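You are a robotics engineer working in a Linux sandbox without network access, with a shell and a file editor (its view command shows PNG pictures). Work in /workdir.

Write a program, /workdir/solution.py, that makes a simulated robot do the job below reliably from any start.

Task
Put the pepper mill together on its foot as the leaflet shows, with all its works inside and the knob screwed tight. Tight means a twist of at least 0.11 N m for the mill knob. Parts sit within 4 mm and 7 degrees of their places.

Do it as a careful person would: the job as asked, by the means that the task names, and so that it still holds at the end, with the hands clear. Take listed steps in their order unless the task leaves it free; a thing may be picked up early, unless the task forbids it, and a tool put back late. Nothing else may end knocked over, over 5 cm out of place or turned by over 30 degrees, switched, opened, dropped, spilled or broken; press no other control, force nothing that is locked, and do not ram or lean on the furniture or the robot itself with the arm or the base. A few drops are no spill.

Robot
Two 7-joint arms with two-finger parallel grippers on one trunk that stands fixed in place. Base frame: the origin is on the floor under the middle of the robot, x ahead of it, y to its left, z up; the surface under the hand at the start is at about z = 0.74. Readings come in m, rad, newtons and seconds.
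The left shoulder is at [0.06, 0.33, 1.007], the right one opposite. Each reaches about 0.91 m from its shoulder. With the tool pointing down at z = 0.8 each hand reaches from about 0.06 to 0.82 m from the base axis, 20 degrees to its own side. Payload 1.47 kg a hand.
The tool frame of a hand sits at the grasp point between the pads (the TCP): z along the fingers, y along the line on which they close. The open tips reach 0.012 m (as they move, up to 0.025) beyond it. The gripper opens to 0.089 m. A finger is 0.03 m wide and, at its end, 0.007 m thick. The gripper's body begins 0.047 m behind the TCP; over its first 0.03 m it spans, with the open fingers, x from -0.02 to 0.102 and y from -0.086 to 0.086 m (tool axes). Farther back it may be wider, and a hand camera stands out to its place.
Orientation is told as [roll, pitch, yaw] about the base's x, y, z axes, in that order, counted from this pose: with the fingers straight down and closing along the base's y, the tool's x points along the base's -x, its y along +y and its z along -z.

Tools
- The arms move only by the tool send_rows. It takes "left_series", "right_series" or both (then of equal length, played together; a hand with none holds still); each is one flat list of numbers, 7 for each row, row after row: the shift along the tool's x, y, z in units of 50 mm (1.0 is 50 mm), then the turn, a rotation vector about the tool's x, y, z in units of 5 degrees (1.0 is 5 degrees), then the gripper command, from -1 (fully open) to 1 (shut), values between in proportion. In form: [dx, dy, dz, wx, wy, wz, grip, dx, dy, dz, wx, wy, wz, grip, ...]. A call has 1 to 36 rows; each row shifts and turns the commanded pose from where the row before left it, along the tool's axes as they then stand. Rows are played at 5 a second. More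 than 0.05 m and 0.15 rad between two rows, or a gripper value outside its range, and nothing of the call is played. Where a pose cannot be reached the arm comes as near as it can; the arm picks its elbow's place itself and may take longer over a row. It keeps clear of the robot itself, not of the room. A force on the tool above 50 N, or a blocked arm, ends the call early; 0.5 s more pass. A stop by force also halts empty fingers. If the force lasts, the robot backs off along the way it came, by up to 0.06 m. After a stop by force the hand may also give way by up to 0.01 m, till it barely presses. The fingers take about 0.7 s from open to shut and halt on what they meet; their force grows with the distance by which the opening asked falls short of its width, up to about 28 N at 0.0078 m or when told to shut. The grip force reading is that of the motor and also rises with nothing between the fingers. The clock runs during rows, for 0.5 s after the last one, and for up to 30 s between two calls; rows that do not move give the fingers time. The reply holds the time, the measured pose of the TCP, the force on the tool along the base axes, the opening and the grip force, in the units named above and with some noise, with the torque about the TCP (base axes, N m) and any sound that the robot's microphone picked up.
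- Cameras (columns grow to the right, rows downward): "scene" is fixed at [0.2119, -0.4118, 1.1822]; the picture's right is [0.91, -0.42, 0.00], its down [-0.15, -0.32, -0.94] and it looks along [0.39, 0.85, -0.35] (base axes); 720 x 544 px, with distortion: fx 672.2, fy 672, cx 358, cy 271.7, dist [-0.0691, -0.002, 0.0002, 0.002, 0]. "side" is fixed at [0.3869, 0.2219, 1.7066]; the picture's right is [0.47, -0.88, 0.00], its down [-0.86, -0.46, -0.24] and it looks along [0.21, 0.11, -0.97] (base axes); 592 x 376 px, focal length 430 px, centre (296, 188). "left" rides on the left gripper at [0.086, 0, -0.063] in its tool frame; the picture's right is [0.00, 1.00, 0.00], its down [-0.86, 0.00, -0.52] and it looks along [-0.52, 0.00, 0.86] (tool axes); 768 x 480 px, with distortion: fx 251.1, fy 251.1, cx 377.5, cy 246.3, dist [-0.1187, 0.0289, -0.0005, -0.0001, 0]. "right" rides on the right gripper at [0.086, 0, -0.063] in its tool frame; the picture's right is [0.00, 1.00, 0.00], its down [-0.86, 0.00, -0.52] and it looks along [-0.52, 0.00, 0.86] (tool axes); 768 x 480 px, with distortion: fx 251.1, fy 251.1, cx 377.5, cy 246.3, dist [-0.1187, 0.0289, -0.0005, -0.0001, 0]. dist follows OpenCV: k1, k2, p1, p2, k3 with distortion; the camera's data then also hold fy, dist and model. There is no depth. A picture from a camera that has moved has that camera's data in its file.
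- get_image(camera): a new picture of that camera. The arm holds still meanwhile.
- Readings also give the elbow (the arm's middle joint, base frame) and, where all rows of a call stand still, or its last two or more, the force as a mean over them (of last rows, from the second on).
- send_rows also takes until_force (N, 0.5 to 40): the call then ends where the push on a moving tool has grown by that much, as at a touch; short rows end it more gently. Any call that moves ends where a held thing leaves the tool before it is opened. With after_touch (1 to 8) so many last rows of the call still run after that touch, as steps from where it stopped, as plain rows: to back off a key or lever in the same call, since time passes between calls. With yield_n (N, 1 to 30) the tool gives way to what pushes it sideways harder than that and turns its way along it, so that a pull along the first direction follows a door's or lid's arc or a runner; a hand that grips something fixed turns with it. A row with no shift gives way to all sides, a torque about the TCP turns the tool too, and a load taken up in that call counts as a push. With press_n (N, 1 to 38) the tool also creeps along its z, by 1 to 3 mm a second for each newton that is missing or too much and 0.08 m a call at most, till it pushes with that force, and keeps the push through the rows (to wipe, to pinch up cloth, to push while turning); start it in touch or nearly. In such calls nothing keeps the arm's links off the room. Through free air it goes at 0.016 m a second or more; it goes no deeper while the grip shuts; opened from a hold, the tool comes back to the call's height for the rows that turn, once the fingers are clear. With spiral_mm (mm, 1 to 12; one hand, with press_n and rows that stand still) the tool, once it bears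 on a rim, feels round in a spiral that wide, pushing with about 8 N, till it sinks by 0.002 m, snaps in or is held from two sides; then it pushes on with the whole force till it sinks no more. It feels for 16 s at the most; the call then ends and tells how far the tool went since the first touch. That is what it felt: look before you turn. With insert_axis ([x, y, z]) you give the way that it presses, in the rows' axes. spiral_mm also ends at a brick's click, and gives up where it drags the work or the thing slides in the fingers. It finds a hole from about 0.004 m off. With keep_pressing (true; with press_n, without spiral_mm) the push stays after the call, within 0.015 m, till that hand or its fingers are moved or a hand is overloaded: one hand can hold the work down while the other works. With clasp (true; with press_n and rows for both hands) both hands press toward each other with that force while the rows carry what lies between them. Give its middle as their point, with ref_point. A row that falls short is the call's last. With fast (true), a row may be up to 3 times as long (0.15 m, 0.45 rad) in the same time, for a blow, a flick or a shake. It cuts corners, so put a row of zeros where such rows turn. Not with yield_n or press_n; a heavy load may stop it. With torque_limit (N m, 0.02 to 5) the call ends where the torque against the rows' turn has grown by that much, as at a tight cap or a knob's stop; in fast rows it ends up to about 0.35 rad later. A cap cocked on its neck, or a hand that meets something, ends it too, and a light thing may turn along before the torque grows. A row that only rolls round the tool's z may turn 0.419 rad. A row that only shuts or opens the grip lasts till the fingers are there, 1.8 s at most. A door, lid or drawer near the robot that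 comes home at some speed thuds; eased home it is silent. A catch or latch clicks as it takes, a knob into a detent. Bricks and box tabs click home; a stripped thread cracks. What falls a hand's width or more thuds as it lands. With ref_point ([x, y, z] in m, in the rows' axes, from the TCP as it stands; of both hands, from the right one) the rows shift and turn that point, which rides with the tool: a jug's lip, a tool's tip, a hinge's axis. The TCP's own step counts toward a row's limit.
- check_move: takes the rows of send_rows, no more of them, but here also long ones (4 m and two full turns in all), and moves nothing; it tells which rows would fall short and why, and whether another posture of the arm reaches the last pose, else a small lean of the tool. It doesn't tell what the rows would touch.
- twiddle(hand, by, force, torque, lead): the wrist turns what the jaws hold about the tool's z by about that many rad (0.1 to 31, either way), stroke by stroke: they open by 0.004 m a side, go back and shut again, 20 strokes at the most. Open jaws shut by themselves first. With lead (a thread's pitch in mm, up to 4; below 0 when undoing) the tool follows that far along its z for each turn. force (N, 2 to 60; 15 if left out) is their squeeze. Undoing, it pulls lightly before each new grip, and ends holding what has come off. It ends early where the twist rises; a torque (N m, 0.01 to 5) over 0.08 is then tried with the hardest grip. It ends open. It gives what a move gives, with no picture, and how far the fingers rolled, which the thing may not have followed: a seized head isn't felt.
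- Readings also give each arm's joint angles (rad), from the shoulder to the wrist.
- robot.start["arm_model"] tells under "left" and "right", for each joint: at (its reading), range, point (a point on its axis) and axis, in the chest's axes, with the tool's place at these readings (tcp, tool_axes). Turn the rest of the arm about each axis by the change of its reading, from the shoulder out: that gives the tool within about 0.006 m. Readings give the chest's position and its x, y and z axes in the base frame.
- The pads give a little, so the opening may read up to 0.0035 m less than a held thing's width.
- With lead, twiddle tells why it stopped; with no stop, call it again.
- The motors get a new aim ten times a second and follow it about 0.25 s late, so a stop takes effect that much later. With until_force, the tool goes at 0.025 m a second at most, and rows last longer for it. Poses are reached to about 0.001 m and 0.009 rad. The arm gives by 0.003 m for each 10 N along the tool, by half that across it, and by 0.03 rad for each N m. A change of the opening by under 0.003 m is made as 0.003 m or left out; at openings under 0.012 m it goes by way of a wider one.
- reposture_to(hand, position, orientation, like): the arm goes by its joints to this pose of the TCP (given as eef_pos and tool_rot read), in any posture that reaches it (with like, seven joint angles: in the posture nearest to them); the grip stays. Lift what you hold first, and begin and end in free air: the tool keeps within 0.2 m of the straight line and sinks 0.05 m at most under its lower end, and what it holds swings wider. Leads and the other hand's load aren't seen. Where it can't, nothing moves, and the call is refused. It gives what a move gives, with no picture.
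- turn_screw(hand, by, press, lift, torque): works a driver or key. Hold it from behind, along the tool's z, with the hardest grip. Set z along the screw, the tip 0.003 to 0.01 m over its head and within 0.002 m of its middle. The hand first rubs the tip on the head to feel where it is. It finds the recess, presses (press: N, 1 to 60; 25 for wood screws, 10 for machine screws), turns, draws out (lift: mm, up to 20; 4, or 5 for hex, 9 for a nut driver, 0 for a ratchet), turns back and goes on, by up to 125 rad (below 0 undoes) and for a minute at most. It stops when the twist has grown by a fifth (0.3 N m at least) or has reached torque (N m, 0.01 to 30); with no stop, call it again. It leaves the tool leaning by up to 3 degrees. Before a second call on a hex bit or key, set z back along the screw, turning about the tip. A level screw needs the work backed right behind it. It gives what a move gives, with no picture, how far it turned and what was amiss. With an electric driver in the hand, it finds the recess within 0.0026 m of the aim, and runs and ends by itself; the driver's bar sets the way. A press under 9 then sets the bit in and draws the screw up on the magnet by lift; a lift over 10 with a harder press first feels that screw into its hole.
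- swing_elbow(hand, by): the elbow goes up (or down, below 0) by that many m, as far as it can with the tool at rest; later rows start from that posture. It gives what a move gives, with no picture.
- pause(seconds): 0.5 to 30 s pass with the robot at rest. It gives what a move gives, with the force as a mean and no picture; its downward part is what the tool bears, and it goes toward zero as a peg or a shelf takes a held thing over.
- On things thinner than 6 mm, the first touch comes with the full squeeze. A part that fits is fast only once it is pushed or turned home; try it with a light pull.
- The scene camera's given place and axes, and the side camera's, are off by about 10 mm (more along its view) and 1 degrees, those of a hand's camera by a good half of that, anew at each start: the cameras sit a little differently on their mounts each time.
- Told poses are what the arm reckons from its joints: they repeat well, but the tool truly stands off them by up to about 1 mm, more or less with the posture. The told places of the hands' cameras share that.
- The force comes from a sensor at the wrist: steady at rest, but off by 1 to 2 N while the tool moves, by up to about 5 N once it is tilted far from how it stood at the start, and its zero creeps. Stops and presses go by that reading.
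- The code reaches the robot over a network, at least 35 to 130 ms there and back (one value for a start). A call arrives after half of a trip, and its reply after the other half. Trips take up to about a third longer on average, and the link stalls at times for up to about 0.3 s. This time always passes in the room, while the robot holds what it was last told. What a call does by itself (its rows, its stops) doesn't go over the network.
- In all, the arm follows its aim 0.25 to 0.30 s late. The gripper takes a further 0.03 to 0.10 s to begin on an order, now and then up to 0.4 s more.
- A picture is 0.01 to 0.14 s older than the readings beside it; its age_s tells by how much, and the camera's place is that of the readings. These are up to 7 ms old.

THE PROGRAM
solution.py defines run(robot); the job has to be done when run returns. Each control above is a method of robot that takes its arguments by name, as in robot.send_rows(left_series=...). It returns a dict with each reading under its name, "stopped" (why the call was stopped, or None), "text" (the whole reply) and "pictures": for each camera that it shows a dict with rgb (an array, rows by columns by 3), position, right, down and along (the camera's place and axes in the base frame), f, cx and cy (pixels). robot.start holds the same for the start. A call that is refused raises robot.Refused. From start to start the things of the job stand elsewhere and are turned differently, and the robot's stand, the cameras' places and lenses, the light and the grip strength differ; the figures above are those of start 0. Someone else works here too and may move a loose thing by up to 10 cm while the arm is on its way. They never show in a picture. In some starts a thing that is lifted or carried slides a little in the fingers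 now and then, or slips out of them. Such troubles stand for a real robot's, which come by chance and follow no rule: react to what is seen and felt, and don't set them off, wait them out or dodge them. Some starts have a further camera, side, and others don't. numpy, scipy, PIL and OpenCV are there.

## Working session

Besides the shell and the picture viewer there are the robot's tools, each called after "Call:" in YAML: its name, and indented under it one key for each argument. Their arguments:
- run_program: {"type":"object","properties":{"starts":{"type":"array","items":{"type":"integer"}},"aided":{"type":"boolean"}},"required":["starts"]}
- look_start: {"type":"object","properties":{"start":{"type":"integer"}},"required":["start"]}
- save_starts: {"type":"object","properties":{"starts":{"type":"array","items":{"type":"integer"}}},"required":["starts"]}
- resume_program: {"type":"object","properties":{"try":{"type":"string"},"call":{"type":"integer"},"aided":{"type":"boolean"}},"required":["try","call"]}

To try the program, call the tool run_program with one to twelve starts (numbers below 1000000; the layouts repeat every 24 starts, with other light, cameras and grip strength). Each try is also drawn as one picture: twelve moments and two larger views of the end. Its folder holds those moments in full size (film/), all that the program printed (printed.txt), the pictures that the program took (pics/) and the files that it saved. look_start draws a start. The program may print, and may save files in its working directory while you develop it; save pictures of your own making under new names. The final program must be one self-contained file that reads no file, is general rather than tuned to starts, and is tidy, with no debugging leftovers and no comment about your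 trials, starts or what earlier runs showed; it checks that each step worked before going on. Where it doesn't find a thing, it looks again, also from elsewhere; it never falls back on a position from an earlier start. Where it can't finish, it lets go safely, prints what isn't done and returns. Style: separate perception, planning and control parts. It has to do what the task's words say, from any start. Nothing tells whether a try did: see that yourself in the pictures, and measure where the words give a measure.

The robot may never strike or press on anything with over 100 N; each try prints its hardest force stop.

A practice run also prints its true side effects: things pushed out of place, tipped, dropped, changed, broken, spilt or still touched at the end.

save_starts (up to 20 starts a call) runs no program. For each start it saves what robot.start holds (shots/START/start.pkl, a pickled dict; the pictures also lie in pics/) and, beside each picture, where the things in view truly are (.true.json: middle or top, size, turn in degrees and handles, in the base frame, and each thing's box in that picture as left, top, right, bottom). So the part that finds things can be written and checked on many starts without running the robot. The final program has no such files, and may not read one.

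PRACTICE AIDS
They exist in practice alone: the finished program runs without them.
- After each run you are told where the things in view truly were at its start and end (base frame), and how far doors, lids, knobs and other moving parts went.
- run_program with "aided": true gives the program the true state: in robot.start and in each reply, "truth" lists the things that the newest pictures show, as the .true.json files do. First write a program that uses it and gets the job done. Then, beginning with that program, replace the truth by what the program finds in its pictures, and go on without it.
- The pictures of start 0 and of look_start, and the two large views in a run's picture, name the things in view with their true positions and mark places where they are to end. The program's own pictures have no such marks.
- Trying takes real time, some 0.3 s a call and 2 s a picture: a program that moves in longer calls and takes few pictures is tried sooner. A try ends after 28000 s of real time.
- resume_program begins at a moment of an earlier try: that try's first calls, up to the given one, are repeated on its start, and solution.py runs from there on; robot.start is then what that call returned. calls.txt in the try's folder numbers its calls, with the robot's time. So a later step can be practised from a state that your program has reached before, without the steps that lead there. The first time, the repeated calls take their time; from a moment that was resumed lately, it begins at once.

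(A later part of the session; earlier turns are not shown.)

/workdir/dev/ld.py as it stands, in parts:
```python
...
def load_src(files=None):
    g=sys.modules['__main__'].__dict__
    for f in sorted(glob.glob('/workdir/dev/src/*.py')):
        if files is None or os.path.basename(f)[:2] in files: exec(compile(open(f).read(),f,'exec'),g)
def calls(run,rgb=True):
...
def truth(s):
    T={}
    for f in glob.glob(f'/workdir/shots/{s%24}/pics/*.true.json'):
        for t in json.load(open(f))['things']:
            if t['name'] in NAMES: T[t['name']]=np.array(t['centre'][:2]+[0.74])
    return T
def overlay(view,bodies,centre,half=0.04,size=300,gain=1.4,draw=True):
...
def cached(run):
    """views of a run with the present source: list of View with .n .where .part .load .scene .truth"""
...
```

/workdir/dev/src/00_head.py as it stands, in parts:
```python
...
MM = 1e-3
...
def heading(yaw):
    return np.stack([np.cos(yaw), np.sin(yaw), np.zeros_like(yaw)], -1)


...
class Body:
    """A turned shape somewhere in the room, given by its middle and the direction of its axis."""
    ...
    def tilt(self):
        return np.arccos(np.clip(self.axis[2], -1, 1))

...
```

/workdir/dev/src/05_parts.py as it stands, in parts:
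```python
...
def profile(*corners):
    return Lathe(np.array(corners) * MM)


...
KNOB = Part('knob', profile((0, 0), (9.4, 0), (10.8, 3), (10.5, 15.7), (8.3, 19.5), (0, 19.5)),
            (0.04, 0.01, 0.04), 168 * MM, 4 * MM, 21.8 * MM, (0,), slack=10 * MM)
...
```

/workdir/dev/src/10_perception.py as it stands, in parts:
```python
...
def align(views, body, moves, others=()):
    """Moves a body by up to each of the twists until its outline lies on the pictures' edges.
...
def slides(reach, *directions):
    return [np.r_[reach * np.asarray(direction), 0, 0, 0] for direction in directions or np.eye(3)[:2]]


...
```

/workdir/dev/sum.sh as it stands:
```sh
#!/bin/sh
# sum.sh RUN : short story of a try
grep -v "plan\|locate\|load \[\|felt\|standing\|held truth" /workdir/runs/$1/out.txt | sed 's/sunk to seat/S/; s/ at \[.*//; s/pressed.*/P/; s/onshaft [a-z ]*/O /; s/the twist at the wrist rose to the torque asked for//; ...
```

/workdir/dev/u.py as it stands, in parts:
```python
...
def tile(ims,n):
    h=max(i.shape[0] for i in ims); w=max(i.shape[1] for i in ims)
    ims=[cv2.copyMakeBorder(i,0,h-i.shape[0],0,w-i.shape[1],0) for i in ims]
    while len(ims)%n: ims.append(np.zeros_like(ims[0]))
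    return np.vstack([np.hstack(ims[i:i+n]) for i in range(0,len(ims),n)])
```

```bash
cd /workdir; for s in 105 106 107; do echo == $s; sh dev/sum.sh 021_start$s; done
```

```text
== 105

[16] survey 7 True suspect None fitted 0 missing [] []
[16] take foot set_down foot
[31] take ring burr S + 3.54 P O 0.04 0.4
[55] take spring S + 0.46 O -0.27 0.41
[78] take shaft guide S + 0.37 O 0.4 0.57
[101] take maple band S + 28.83 P S + 0.13 O 0.16 0.52
[126] take barrel S + 0.58 O 0.21 0.49
[149] take collar
[155] TROUBLE the collar is not where it was O 0.63 0.09
[173] survey 7 True suspect collar fitted 5 missing [] [('collar', ([761., 415., 747.]), 0, [0.761, 0.416, 0.748], 0)]
[173] take collar S + 6.17 P S + 3.87 P O 0.74 0.46
[198] take drive disc S + 50.47 P S + -1.03 O 0.35 0.6
[220] take head S + 0.71 O 2.27 0.63
[242] take brass spacer S + 14.06 P O -0.55 0.41
[262] take knob
[271] TROUBLE what is between the fingers is not as wide as the knob O -1.11 -0.05
[291] survey 7 True suspect knob fitted 9 missing [] [('knob', ([536., 306., 748.]), 180, [0.536, 0.307, 0.75], 0)]
[291] take knob set_down knob O 0.21 -0.06
[322] survey 7 True suspect knob fitted 9 missing [] [('knob', ([598., 376., 748.]), 0, [0.596, 0.375, 0.751], 90)]
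[322] take knob P P P P P P P P
[367] TROUBLE the foot is not where it was
[388] survey 7 False suspect knob fitted 9 missing ['foot'] []
[393] TROUBLE what the left hand held has slipped out of it
[411] survey 7 False suspect knob fitted 9 missing ['foot'] [('knob', ([502., 361., 748.]), 0, [0.502, 0.362, 0.75], 0)]
[425] survey 14 False suspect knob fitted 9 missing ['foot'] [('knob', ([502., 361., 748.]), 0, [0.502, 0.362, 0.75], 0)]
[439] survey 21 False suspect knob fitted 9 missing ['foot'] [('knob', ([506., 363., 750.]), 96, [0.502, 0.362, 0.75], 0)]
[439] TROUBLE the foot is not to be found
[457] survey 7 False suspect knob fitted 9 missing ['foot'] [('knob', ([503., 362., 748.]), 0, [0.502, 0.362, 0.75], 0)]
[471] survey 14 False suspect knob fitted 9 missing ['foot'] [('knob', ([502., 361., 748.]), 0, [0.502, 0.362, 0.75], 0)]
[485] survey 21 False suspect knob fitted 9 missing ['foot'] [('knob', ([505., 363., 750.]), 93, [0.502, 0.362, 0.75], 0)]
[485] TROUBLE the foot is not to be found
[501] survey 7 False suspect knob fitted 9 missing ['foot'] [('knob', ([502., 361., 748.]), 0, [0.502, 0.362, 0.75], 0)]
[515] survey 14 False suspect knob fitted 9 missing ['foot'] [('knob', ([502., 361., 748.]), 0, [0.502, 0.362, 0.75], 0)]
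[529] survey 21 False suspect knob fitted 9 missing ['foot'] [('knob', ([505., 363., 750.]), 95, [0.502, 0.362, 0.75], 0)]
[529] TROUBLE the foot is not to be found
[545] survey 7 False suspect knob fitted 9 missing ['foot'] [('knob', ([502., 361., 748.]), 0, [0.502, 0.362, 0.75], 0)]
[559] survey 14 False suspect knob fitted 9 missing ['foot'] [('knob', ([502., 361., 748.]), 0, [0.502, 0.362, 0.75], 0)]
[573] survey 21 False suspect knob fitted 9 missing ['foot'] [('knob', ([506., 363., 750.]), 94, [0.502, 0.362, 0.75], 0)]
[573] TROUBLE the foot is not to be found cpu 198.19 calls 575
== 106

[16] survey 7 True suspect None fitted 0 missing [] []
[16] take foot set_down foot
[31] take ring burr
[41] TROUBLE what the left hand held has slipped out of it O 10.66 -0.15
[61] survey 7 True suspect ring burr fitted 0 missing [] [('ring burr', ([728., 398., 748.]), 0, [0.73, 0.397, 0.749], 0)]
[61] take ring burr
[71] TROUBLE what the left hand held has slipped out of it O 9.26 -0.13
[91] survey 7 True suspect ring burr fitted 0 missing [] [('ring burr', ([728., 397., 748.]), 0, [0.729, 0.397, 0.749], 0)]
[91] take ring burr S + 14.49 P S + 4.49 P O -0.22 0.28
[117] take spring S + 1.96 O -1.12 0.27
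[139] take shaft guide S + 123.61 P S + 0.41 O 0.24 0.59
[161] take maple band S + 4.85 P O 0.21 0.45
[186] take barrel S + 1.14 O 0.29 0.43
[209] take collar S + 6.33 P O 0.46 0.5
[231] take drive disc S + -0.33 O -0.17 0.61
[253] take head S + 0.6 O -0.01 0.66
[275] take brass spacer S + -0.23 O -0.18 0.58
[296] take knob
[304] TROUBLE what is between the fingers is not as wide as the knob O -0.48 -0.02
[324] survey 7 True suspect knob fitted 9 missing [] [('knob', ([736., 47., 748.]), 0, [0.736, 0.044, 0.75], 0)]
[324] take knob set_down knob
[339] take knob P P O 8.67 0.34 twiddle (False, 17.104) None [] twiddle (True, 14.818) [] twiddle (True, 0.017) [] O -0.22 0.43 cpu 39.05 calls 383
== 107

[16] survey 7 True suspect None fitted 0 missing [] [('knob', ([754., 473., 752.]), 96, [0.755, 0.474, 0.75], 0)]
[16] take foot set_down foot
[31] take ring burr S + 0.37 O -0.09 0.43
[55] take spring S + -7.35 O -0.46 0.4
[78] take shaft guide set_down shaft guide
[94] take shaft guide S + 123.44 P S + 0.24 O 0.33 0.54
[116] take maple band S + 28.71 P S + 7.52 P O 0.08 0.44
[141] take barrel S + 0.92 O -0.09 0.57
[164] take collar S + 0.57 O -0.07 0.47
[186] take drive disc S + 0.29 O 0.19 0.68
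[208] take head S + 0.61 O 2.35 0.58
[230] take brass spacer S + 0.41 O -1.37 0.44
[250] take knob set_down knob O 5.21 -0.15
[279] survey 7 True suspect knob fitted 9 missing [] [('knob', ([669., 450., 752.]), 83, [0.668, 0.451, 0.751], 90)]
[279] take knob set_down knob O 8.19 -0.16
[309] survey 7 True suspect knob fitted 9 missing [] [('knob', ([606., 397., 750.]), 0, [0.605, 0.398, 0.751], 90)]
[309] take knob P P P P P P P P P P P P P P
[378] TROUBLE the knob does not take the thread
[397] survey 7 True suspect knob fitted 9 missing [] [] set_down knob
[402] take knob P P P P P P P P P P P P P P
[471] TROUBLE the knob does not take the thread
[490] survey 7 True suspect knob fitted 9 missing [] [] set_down knob
[495] take knob P P P P P P P P P P P P P P
[564] TROUBLE the knob does not take the thread
[583] survey 7 True suspect knob fitted 9 missing [] [] set_down knob
[588] take knob P P P P P P P P P P P P P P
[657] TROUBLE the knob does not take the thread
[676] survey 7 True suspect knob fitted 9 missing [] [] set_down knob
[681] take knob P P P P P P P P
[726] TROUBLE the foot is not where it was
[745] survey 7 False suspect knob fitted 9 missing ['foot'] []
[759] survey 14 False suspect knob fitted 9 missing ['foot'] []
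[773] survey 21 False suspect knob fitted 9 missing ['foot'] []
[773] TROUBLE the foot is not to be found
[790] survey 7 False suspect knob fitted 9 missing ['foot'] []
[804] survey 14 False suspect knob fitted 9 missing ['foot'] []
[818] survey 21 False suspect knob fitted 9 missing ['foot'] []
[818] TROUBLE the foot is not to be found cpu 95.23 calls 825
```

View /workdir/runs/021_start105/film.png

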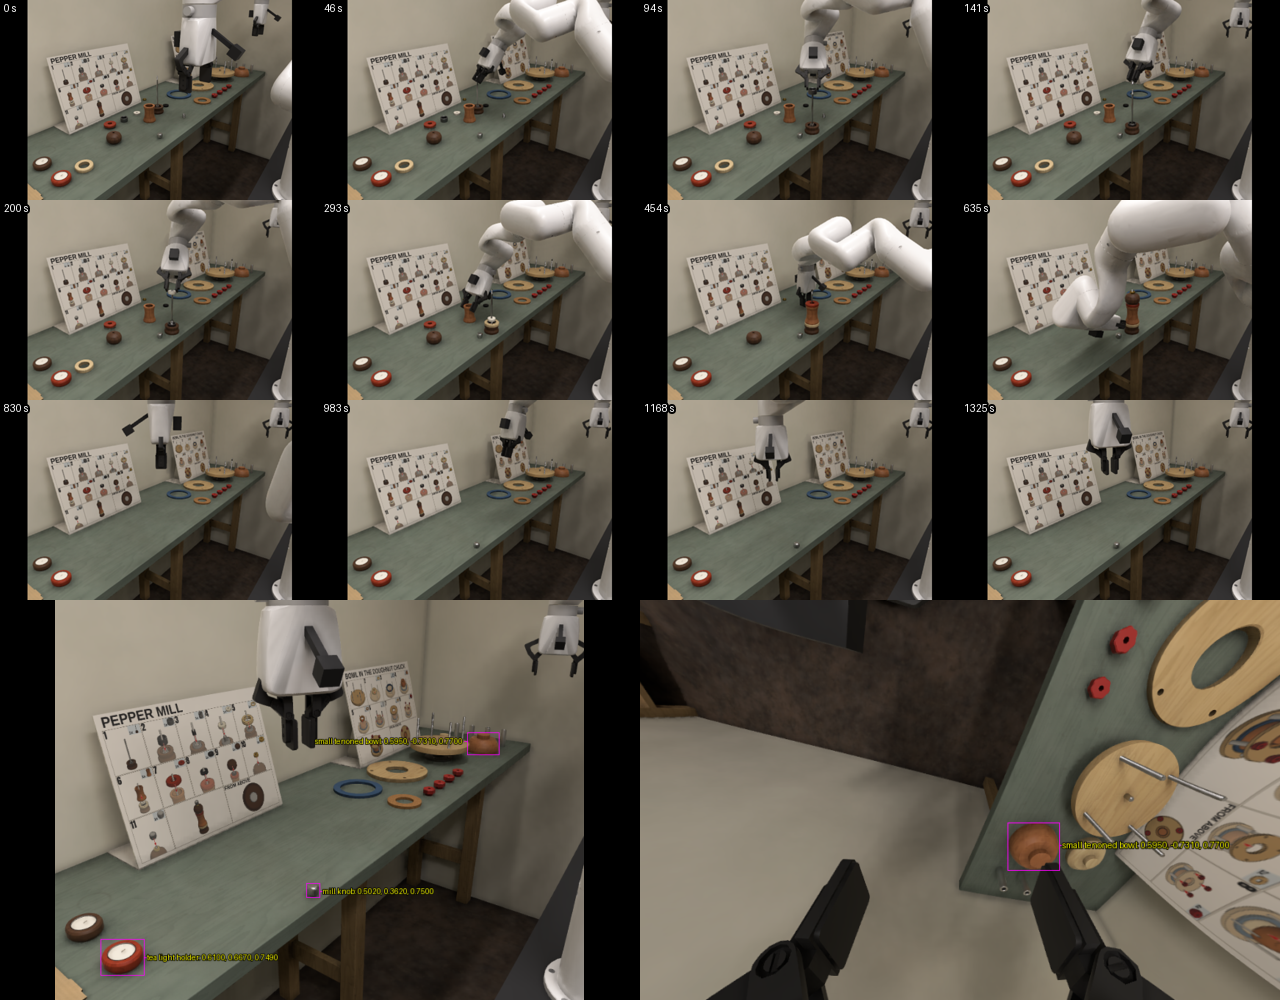

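```bash
cd /workdir; grep -A14 "take knob" runs/021_start105/out.txt | head -16| cut -c1-200; grep -A8 "take knob" runs/021_start106/out.txt | cut -c1-200; cat dev/story.py; python3 dev/story.py 021_start105 knob 262 272; python3 dev/story.py 021_start106 knob 296 305
```

```text
[262] take knob
[266]   locate knob [531.9 298.9] by [-1.9 -2.1 -0.2] like 0.48
[269]   locate knob [531.6 285.6] by [ -0.3 -13.3   0.3] like 0.45
[271] TROUBLE what is between the fingers is not as wide as the knob
[291]   standing foot:0.61 knob:0.47
[291]   onshaft knob -1.11 -0.05
[291] survey 7 True suspect knob fitted 9 missing [] [('knob', array([536., 306., 748.]), 180, [0.536, 0.307, 0.75], 0)]
[291]   plan (10.0, array([ 535.5,  321.2,  810.2,  -62. , -267.9]), 24)
[291] take knob
[294]   locate knob [536.  309.4] by [0.  3.2 0.2] like 0.39
[297]   locate knob [536.3 308.8] by [ 0.2 -0.6 -0.1] like 0.35
[301]   load [-7.8  0.1 21.2] gap 21.6
[301] set_down knob
[301]   plan (9.7, array([569.7, 371.8, 797. ,  46. , -10.9]), 69)
[306]   felt left [569.8 371.7 768.1  46.  -10.7] short 5.17 F [-0.3  0.7 -0.1]
[322]   standing foot:0.59 knob:0.51
[296] take knob
[299]   locate knob [736.8  37.1] by [-0.2 -4.7 -0.5] like 0.4
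[302]   locate knob [742.8  25.8] by [  6.  -11.2   0.5] like 0.49
[304] TROUBLE what is between the fingers is not as wide as the knob
[324]   standing foot:0.60 knob:0.46
[324]   onshaft knob -0.48 -0.02
[324] survey 7 True suspect knob fitted 9 missing [] [('knob', array([736.,  47., 748.]), 0, [0.736, 0.044, 0.75], 0)]
[324]   plan None
[324]   plan (0.7, array([ 732.2,   45.8,  832.1,   38. , -347.8]), 15)
[324] take knob
[327]   locate knob [734.3  45.3] by [-1.4 -1.2 -0.2] like 0.45
[330]   locate knob [731.9  44.6] by [-2.4 -0.7 -1.4] like 0.38
[334]   load [11.4  0.1 21.3] gap 22.0
[334] set_down knob
[334]   plan (0.1, array([ 628.2,   90.3,  802.3,   38. , -337.6]), 6)
[337]   felt left [ 628.2   89.7  770.9   38.  -337.4] short 2.56 F [ 0.9 -0.6 -0.1]
[339]   plan (0.1, array([ 632. ,   92. ,  828.2,    0. , -327.6]), 7)
[339] take knob
[342]   locate knob [634.1  92.8] by [2.1 0.8 0.2] like 0.41
[345]   locate knob [633.8  92.8] by [-0.3 -0.1  0. ] like 0.55
[349]   load [-0.   0.7 18.4] gap 22.0
[349]   plan (0.9, array([520.8, 212.1, 966.9,   0. , -59.3]), 58)
[352]   held truth-belief (tool) [-1.6 -0.5 -0.7] tilt 1 gap 22.0
[352]   locate foot [522.3 212.7] by [ 0.9  0.3 -0.1] like 0.71
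[355]   felt left [522.3 212.7 941.    0.  -59.3] short 10.29 F [ 1.2  0.3 -0.2]
[356]   pressed [ 522.8  212.9  940.8   -0.2 -181.1] [ 1.7 -1.   2.9]
import sys; sys.path.insert(0,'/workdir/dev')
from ld import *
run,name,a,b=sys.argv[1],sys.argv[2],int(sys.argv[3]),int(sys.argv[4])
C=calls(run,False)
for i in range(a,min(b+1,len(C))):
    n,kw,r=C[i]
    if isinstance(r,str): print(i,r[:100]); continue
    T=[t for t in r.get('truth') or [] if name in t['name'] and 'clamp' not in t['name'] and 'cork' not in t['name']]
    if n=='get_image': print(i,'   img',[(t['centre'],t['tilt']) for t in T])
    else:
        extra=[l for l in r['text'].split('\n') if not l.startswith(('left','right','chest','t:'))]
        print(i,'%.1f'%r['t'],np.array(r['left_eef_pos'])*1e3,'gap %.1f'%(r['left_finger_gap']*1e3),np.array(r['left_contact_force']),str(extra)[:110] if extra else '')
262    img [([0.533, 0.303, 0.75], 0)]
263 574.3 [539.  173.2 947.9] gap 38.9 [-0.2  0.6 -0.8] 
264 582.1 [536.  305.4 904.3] gap 38.9 [-0.2  0.7 -0.5] 
265 583.9 [535.  305.  830.4] gap 38.9 [-0.1  0.8 -0.5] 
266    img [([0.533, 0.303, 0.75], 0)]
267 585.1 [533.3 302.5 830.8] gap 38.9 [-0.1  0.6 -0.8] 
268 588.3 [533.  302.9 780.4] gap 38.9 [-0.2  0.8 -0.1] 
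269    img [([0.533, 0.303, 0.75], 0)]
270 590.6 [532.5 290.2 771.5] gap 38.9 [-0.4  0.8 -0.5] 
271 591.7 [532.5 290.1 771.4] gap 0.0 [-0.2  0.9 -0.5] 
272 592.5 [532.5 290.1 771.4] gap 0.0 [-0.2  0.8 -0.6] 
296    img [([0.737, 0.039, 0.75], 0)]
297 661.0 [521.1 212.4 994.5] gap 39.2 [ 1.1 -0.1 -0.5] 
298 665.2 [735.5  43.4 831.9] gap 38.8 [ 0.8  0.  -0.2] 
299    img [([0.737, 0.039, 0.75], 0)]
300 666.6 [734.8  39.1 832.3] gap 39.2 [ 0.9  0.3 -0.3] 
301 669.9 [735.   38.9 780.2] gap 39.2 [ 1.1  0.1 -0.1] 
302    img [([0.737, 0.039, 0.75], 0)]
303 672.2 [741.4  28.1 771.3] gap 39.2 [ 0.7 -0.1  0.1] 
304 673.5 [741.1  28.1 770.9] gap 0.0 [ 0.7  0.4 -0.3] 
305 674.3 [741.2  28.1 771.1] gap 0.0 [ 0.8  0.2 -0.2] 
```

```bash
cd /workdir; cat dev/replay.py; grep -h standing runs/021_*/out.txt | head -20 | cut -c1-200
```

```text
"""replay.py RUN : runs the present source on a recorded try; gives REPLAY hooks"""
import sys; sys.path.insert(0,'/workdir/dev')
from ld import *
class End(BaseException): pass
class Fake:
    class Refused(Exception): pass
    def __init__(s,run,until=10**9): s.C=calls(run); s.start=s.C[0][2]; s.n=0; s.until=until
    def __getattr__(s,name):
        def call(**kw):
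            s.n+=1
            if s.n>=len(s.C) or s.n>s.until: raise End('end')
            n,k,r=s.C[s.n]
            if n!=name: raise End(f'deviates at {s.n}: {name} for {n}')
            if isinstance(r,str): raise s.Refused(r)
            return r
        return call
def replay(run,until=10**9,hook=None,own=True):
    """own: with the source of that try"""
    src=open(f'/workdir/runs/{run}/solution.py').read().split('# ---- development recorder')[0] if own else ''.join(open(f).read() for f in sorted(glob.glob('/workdir/dev/src/*.py')))
    g=sys.modules['__main__'].__dict__; exec(compile(src,'sol','exec'),g)
    robot=Fake(run,until); J=[]; V={}
    old=g['Job'].__init__
    def init(s,r): J.append(s); old(s,r)
    g['Job'].__init__=init
    ol=g['Arm'].look
    def look(s,*a): v=ol(s,*a); V[robot.n]=v; v.truth=robot.C[robot.n][2].get('truth'); v.load=J[0].load; v.part=J[0].part; v.bodies=dict(J[0].scene.bodies); return v
    g['Arm'].look=look
    if hook: hook(g,robot)
    try: g['run'](robot)
    except (End,Exception) as e: print('replay:',repr(e)[:80])
    return J[0],V,robot
def save(ims,name,cols=4): cv2.imwrite(f'/workdir/pics/{name}.png',tile(ims,cols))
[16]   standing foot:0.73 band:0.75 head:0.82 rrel:0.79 llar:0.75 uide:0.76 burr:0.65 disc:0.77 knob:0.58 acer:0.71 ring:0.66
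[173]   standing foot:0.69 head:0.82 llar:0.72 disc:0.78 acer:0.70 knob:0.40
[291]   standing foot:0.61 knob:0.47
[322]   standing foot:0.59 knob:0.51
[388]   standing 
[411]   standing knob:0.60
[425]   standing knob:0.59
[439]   standing knob:0.38
[457]   standing knob:0.52
[471]   standing knob:0.55
[485]   standing knob:0.39
[501]   standing knob:0.57
[515]   standing knob:0.56
[529]   standing knob:0.42
[545]   standing knob:0.56
[559]   standing knob:0.57
[573]   standing knob:0.36
[16]   standing foot:0.72 band:0.79 head:0.81 rrel:0.78 llar:0.76 uide:0.77 burr:0.67 disc:0.82 acer:0.76 knob:0.47 ring:0.54
[61]   standing foot:0.69 band:0.78 head:0.81 rrel:0.76 llar:0.75 uide:0.78 burr:0.66 disc:0.82 acer:0.76 knob:0.50 ring:0.52
[91]   standing foot:0.68 band:0.85 head:0.82 rrel:0.77 llar:0.75 uide:0.80 burr:0.66 disc:0.81 acer:0.77 knob:0.45 ring:0.56
```

```bash
cd /workdir; for s in 105 106 107; do python3 dev/getviews.py 021_start$s 2>&1 | tail -2; done; cat > dev/t_knob.py <<'EOF'
import sys; sys.path.insert(0,'/workdir/dev')
from ld import *
load_src()
T=[]
for run in ['021_start105','021_start106','021_start107','020_start100']:
    for v in cached(run):
        if v.where=='take' and KNOB in v.truth and np.linalg.norm(v.truth[KNOB]-v.tcp)<0.1 and v.gap>0.03 and len(T)<24:
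            b=Body(KNOB.shape,v.truth[KNOB]); print(run,v.n,v.tilt[KNOB])
            T.append(overlay(v,[b],b.middle,0.025,260,1.1,draw=False)); T.append(overlay(v,[b],b.middle,0.025,260,1.1))
            if v.tilt[KNOB]>5: T.pop()
            
cv2.imwrite('/tmp/a.png',tile(T,6))
EOF
python3 dev/t_knob.py
```

```text
Not done: the knob is not fitted, the knob is not tight.
021_start105 193
Setback: what is between the fingers is not as wide as the knob.
021_start106 104
Not done: the knob is not fitted, the knob is not tight.
021_start107 209
021_start105 266 0
021_start105 269 0
021_start105 294 0
021_start105 297 0
021_start105 325 90
021_start105 328 90
021_start106 299 0
021_start106 302 0
021_start106 327 0
021_start106 330 0
021_start106 342 0
021_start106 345 0
021_start107 253 0
```

View /tmp/a.png

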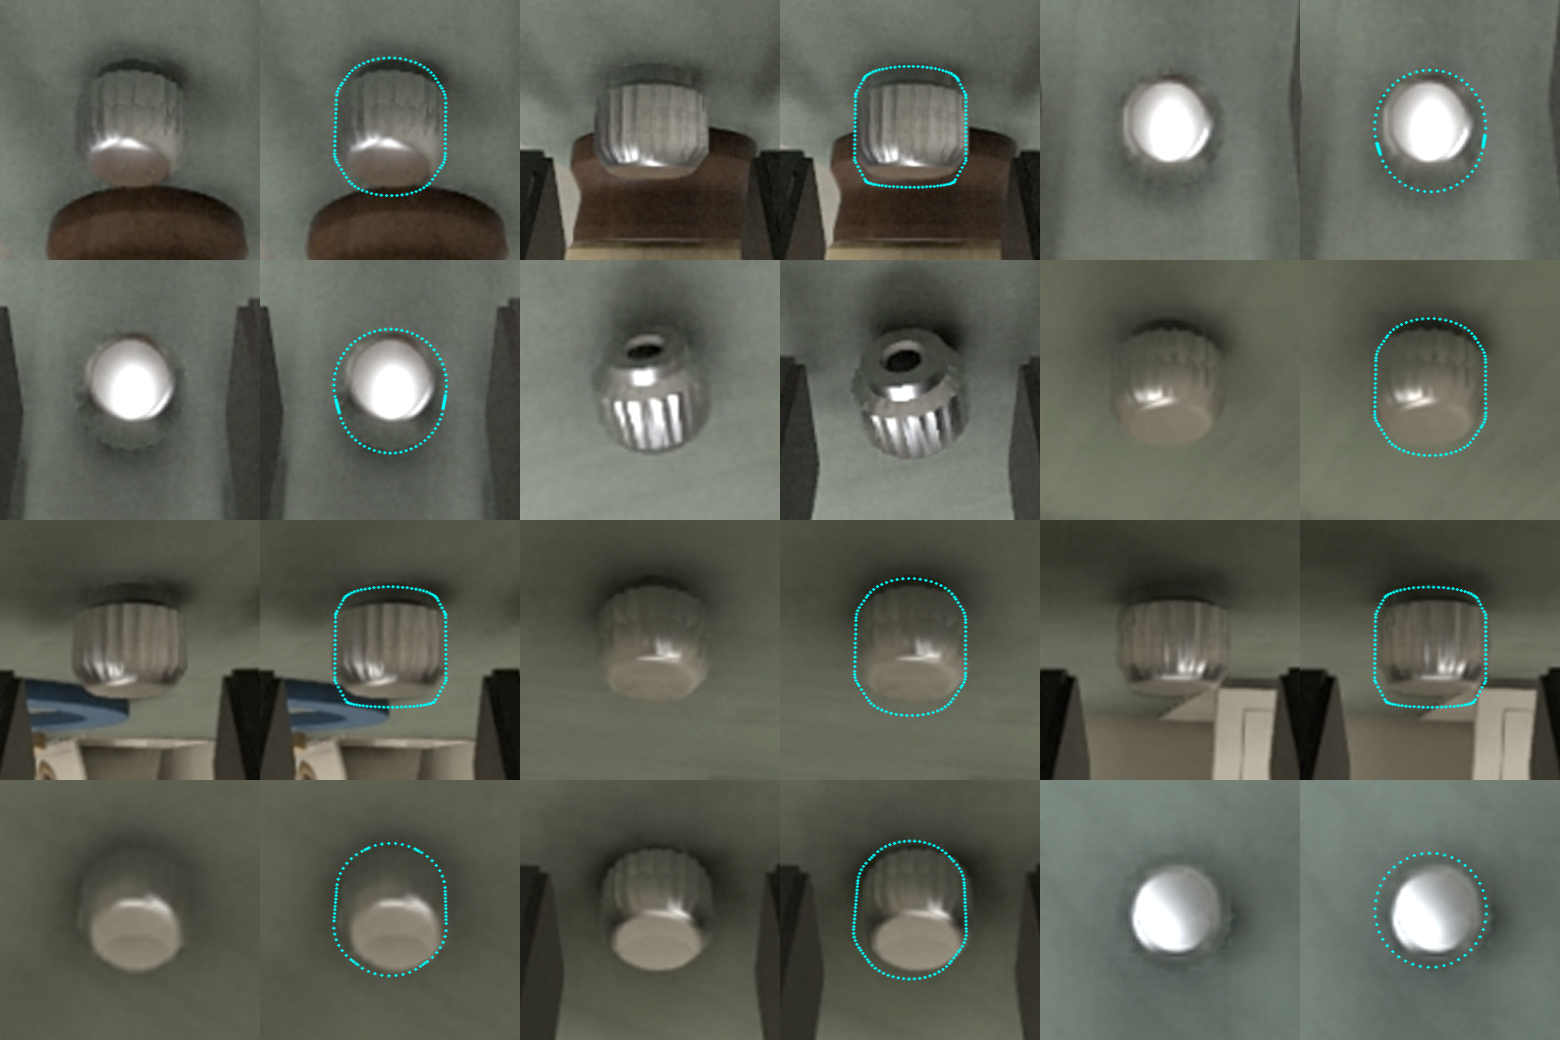

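```bash
cd /workdir; awk -F'[][]' '$2>=331 && $2<=367' runs/021_start105/out.txt | cut -c1-170; python3 dev/story.py 021_start105 'mill foot' 335 367 | grep img; awk -F'[][]' '$2>=680 && $2<=727' runs/021_start107/out.txt | grep "locate\|pressed\|felt"| cut -c1-170
```

```text
[332]   load [-0.2 -0.8 18.7] gap 21.6
[332]   plan (0.7, array([524.8, 235.2, 967.2,  -0.1, -56.6]), 37)
[335]   held truth-belief (tool) [ 4.9  0.3 -3.6] tilt 89 gap 21.6
[335]   locate foot [525.8 233.9] by [ 1.5 -0.7  0.3] like 0.68
[338]   felt left [526.9 234.5 941.1  -0.1 -56.6] short 4.35 F [-0.4  0.6  0. ]
[339]   pressed [ 525.9  232.8  940.9   -0.3 -179.1] [0.8 1.1 2.6]
[340]   pressed [ 525.3  234.3  941.8   -0.2 -336.4] [ 0.2 -0.1  2.1]
[343]   held truth-belief (tool) [ 5.5  1.1 -4.8] tilt 89 gap 21.6
[343]   locate foot [520.7 230.8] by [-5.1 -3.1  0.1] like 0.65
[346]   felt left [523.4 230.6 941.6  -0.3 -56.6] short 5.57 F [-0.1  0.9 -0.4]
[347]   pressed [ 522.5  229.2  940.9   -0.3 -178.8] [0.5 1.  2.9]
[348]   pressed [ 522.9  231.2  935.9   -0.3 -336.3] [-0.3 -0.   3.2]
[351]   held truth-belief (tool) [ 5.9  0.9 -4.2] tilt 89 gap 21.6
[351]   locate foot [519.8 233.8] by [-0.9  3.  -0.2] like 0.65
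[354]   felt left [521.5 237.9 939.   -0.2 -56.8] short 2.77 F [-0.4  1.4 -0.3]
[355]   pressed [ 521.   236.4  934.7    0.1 -178.9] [1.2 1.4 2.5]
[356]   pressed [ 520.   236.8  937.2    0.2 -336.6] [-0.5  0.9  1.4]
[359]   held truth-belief (tool) [ 5.1  0.8 -4. ] tilt 88 gap 21.6
[359]   locate foot [503.4 244.2] by [-16.4  10.4  -0.6] like 0.42
[362]   felt left [503.1 246.6 940.5  -0.1 -56.5] short 5.3 F [ 0.6  1.2 -0.2]
[363]   pressed [ 502.6  245.1  934.6   -0.1 -178.8] [0.9 2.  2.5]
[364]   pressed [ 502.2  246.4  937.    -0.1 -336.4] [-0.6  0.6  2. ]
[367]   held truth-belief (tool) [ 5.4  1.4 -3.8] tilt 88 gap 21.6
[367] TROUBLE the foot is not where it was
335    img [([0.526, 0.236, 0.827], 0)]
343    img [([0.521, 0.232, 0.827], 0)]
351    img [([0.52, 0.234, 0.827], 0)]
359    img [([0.499, 0.244, 0.828], 0)]
367    img [([0.3, 0.257, 0.04], 112)]
[684]   locate knob [577.9 114.2] by [-0.1 -1.8  0.1] like 0.54
[687]   locate knob [576.8 114.9] by [-1.   0.7  0.1] like 0.49
[694]   locate foot [512.6 287.2] by [0.5 0.4 0.2] like 0.71
[697]   felt left [513.6 288.3 944.7  -0.4 -50.1] short 7.58 F [0.6 0.7 0.2]
[698]   pressed [ 512.9  286.8  944.5   -0.5 -172.7] [0.4 0.4 2.3]
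[699]   pressed [ 511.9  287.8  944.5   -0.3 -330.3] [0.3 0.7 1.9]
[702]   locate foot [512.1 287.4] by [-0.5  0.1 -0.2] like 0.64
[705]   felt left [516.7 288.1 943.6  -0.2 -50.8] short 6.97 F [0.6 1.1 0.2]
[706]   pressed [ 515.9  287.1  941.5   -0.3 -172.6] [-0.   0.4  1.7]
[707]   pressed [ 513.6  287.9  940.2   -0.4 -330.4] [-0.1  1.   1.7]
[710]   locate foot [506.9 297.7] by [-5.2 10.3 -0.1] like 0.61
[713]   felt left [509.  300.7 942.5  -0.5 -50.6] short 9.05 F [0.3 1.  0.2]
[714]   pressed [ 508.4  298.8  941.5   -0.2 -172.7] [1.1 0.2 2.5]
[715]   pressed [ 506.7  300.1  939.7   -0.3 -330.6] [-0.6  0.5  2.7]
[718]   locate foot [500.7 308.6] by [-6.2 11.   0.1] like 0.6
[721]   felt left [500.1 311.7 940.9  -0.6 -50.9] short 9.02 F [0.2 1.1 0. ]
[722]   pressed [ 500.3  310.8  941.3   -0.6 -172.7] [1.  1.  2.6]
[723]   pressed [ 498.9  310.4  938.7   -0.7 -330.3] [ 0.3  0.8 -0.6]
```

```bash
cd /workdir; cat > dev/t_knob2.py <<'EOF'
import sys; sys.path.insert(0,'/workdir/dev')
from ld import *
load_src()
T=[]
for run,ns in [('021_start105',(291,322,411)),('021_start107',(16,279,309))]:
    V=cached(run)
    for n in ns:
        W=[v for v in V if v.where=='survey' and n-14<v.n<=n]
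        p=[v.truth[KNOB] for v in W if KNOB in v.truth][-1]
        W=sorted(W,key=lambda v:np.linalg.norm(v.eye-p))
        print(run,n,[v.tilt.get(KNOB) for v in W],[round(np.linalg.norm(v.eye-p),2) for v in W])
        for v in W: T.append(overlay(v,[],p,0.025,220,1.1,draw=False))
cv2.imwrite('/tmp/a.png',tile(T,7))
EOF
python3 dev/t_knob2.py
```

```text
021_start105 291 [0, 0, 0, 0, 0, 0, 0] [np.float64(0.35), np.float64(0.36), np.float64(0.37), np.float64(0.37), np.float64(0.38), np.float64(0.4), np.float64(0.43)]
021_start105 322 [90, 90, 90, 90, 90, 90, 90] [np.float64(0.31), np.float64(0.34), np.float64(0.36), np.float64(0.36), np.float64(0.39), np.float64(0.41), np.float64(0.46)]
021_start105 411 [0, 0, 0, 0, 0, 0, 0] [np.float64(0.34), np.float64(0.36), np.float64(0.39), np.float64(0.39), np.float64(0.4), np.float64(0.42), np.float64(0.48)]
021_start107 16 [0, 0, 0, 0, 0, 0, 0] [np.float64(0.31), np.float64(0.35), np.float64(0.37), np.float64(0.39), np.float64(0.49), np.float64(0.51), np.float64(0.53)]
021_start107 279 [90, 90, 90, 90, 90, 90, 90] [np.float64(0.28), np.float64(0.34), np.float64(0.34), np.float64(0.38), np.float64(0.45), np.float64(0.47), np.float64(0.51)]
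021_start107 309 [90, 90, 90, 90, 90, 90, 90] [np.float64(0.3), np.float64(0.34), np.float64(0.35), np.float64(0.37), np.float64(0.41), np.float64(0.43), np.float64(0.47)]
```

View /tmp/a.png

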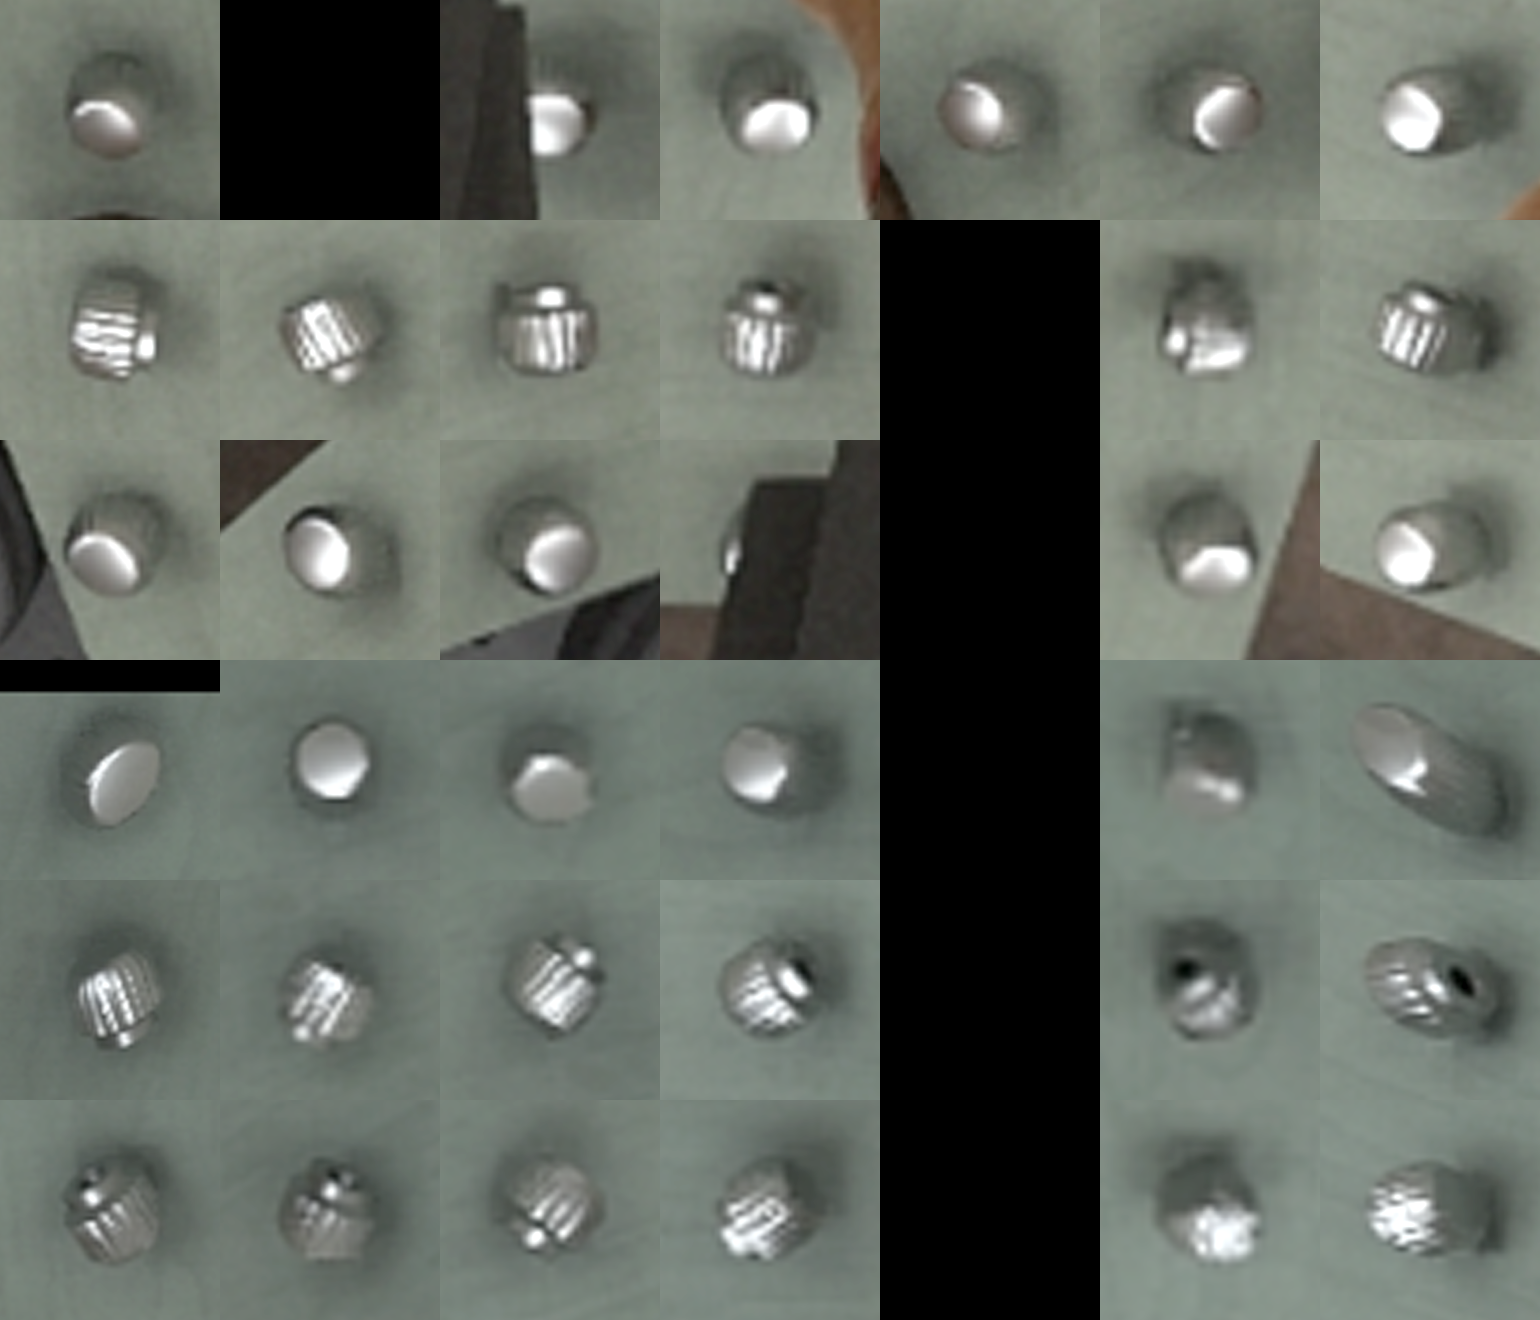

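```bash
cd /workdir; cat > dev/t_knob3.py <<'EOF'
import sys; sys.path.insert(0,'/workdir/dev')
from ld import *
load_src()
T=[]
sh=profile((3,0),(7.5,0),(7.5,4),(10.9,4),(10.9,15.5),(8.3,19.3),(0,19.3),(0,10),(3,10))
for run,ns in [('021_start105',(269,297,328)),('021_start106',(302,330,345)),('020_start100',(315,322,339))]:
    for v in cached(run):
        if v.n in ns:
            b=Body(sh,v.truth[KNOB]); 
            if v.tilt[KNOB]>5: b=Body(sh,v.truth[KNOB],heading(np.arctan2(*v.tool[1::-1,0])))
            else: b,_=align([v],b,slides(MM))
            a=overlay(v,[],b.middle,0.017,390,1.1,draw=False); T+=[a,overlay(v,[b],b.middle,0.017,390,1.1)]
cv2.imwrite('/tmp/a.png',tile(T[:16],4))
for n,kw,r in calls('021_start107',False):
    for t in r.get('truth') or []:
        if t['name']=='mill knob' and t['tilt']>80 and n=='get_image' and t['centre'][2]<0.76: last=t
print(last)
EOF
python3 dev/t_knob3.py
```

```text
{'name': 'mill knob', 'centre': [0.576, 0.116, 0.751], 'size': [0.022, 0.022, 0.02], 'yaw': 18.0, 'tilt': 89, 'foot_top_z': [0.736, 0.766]}
```

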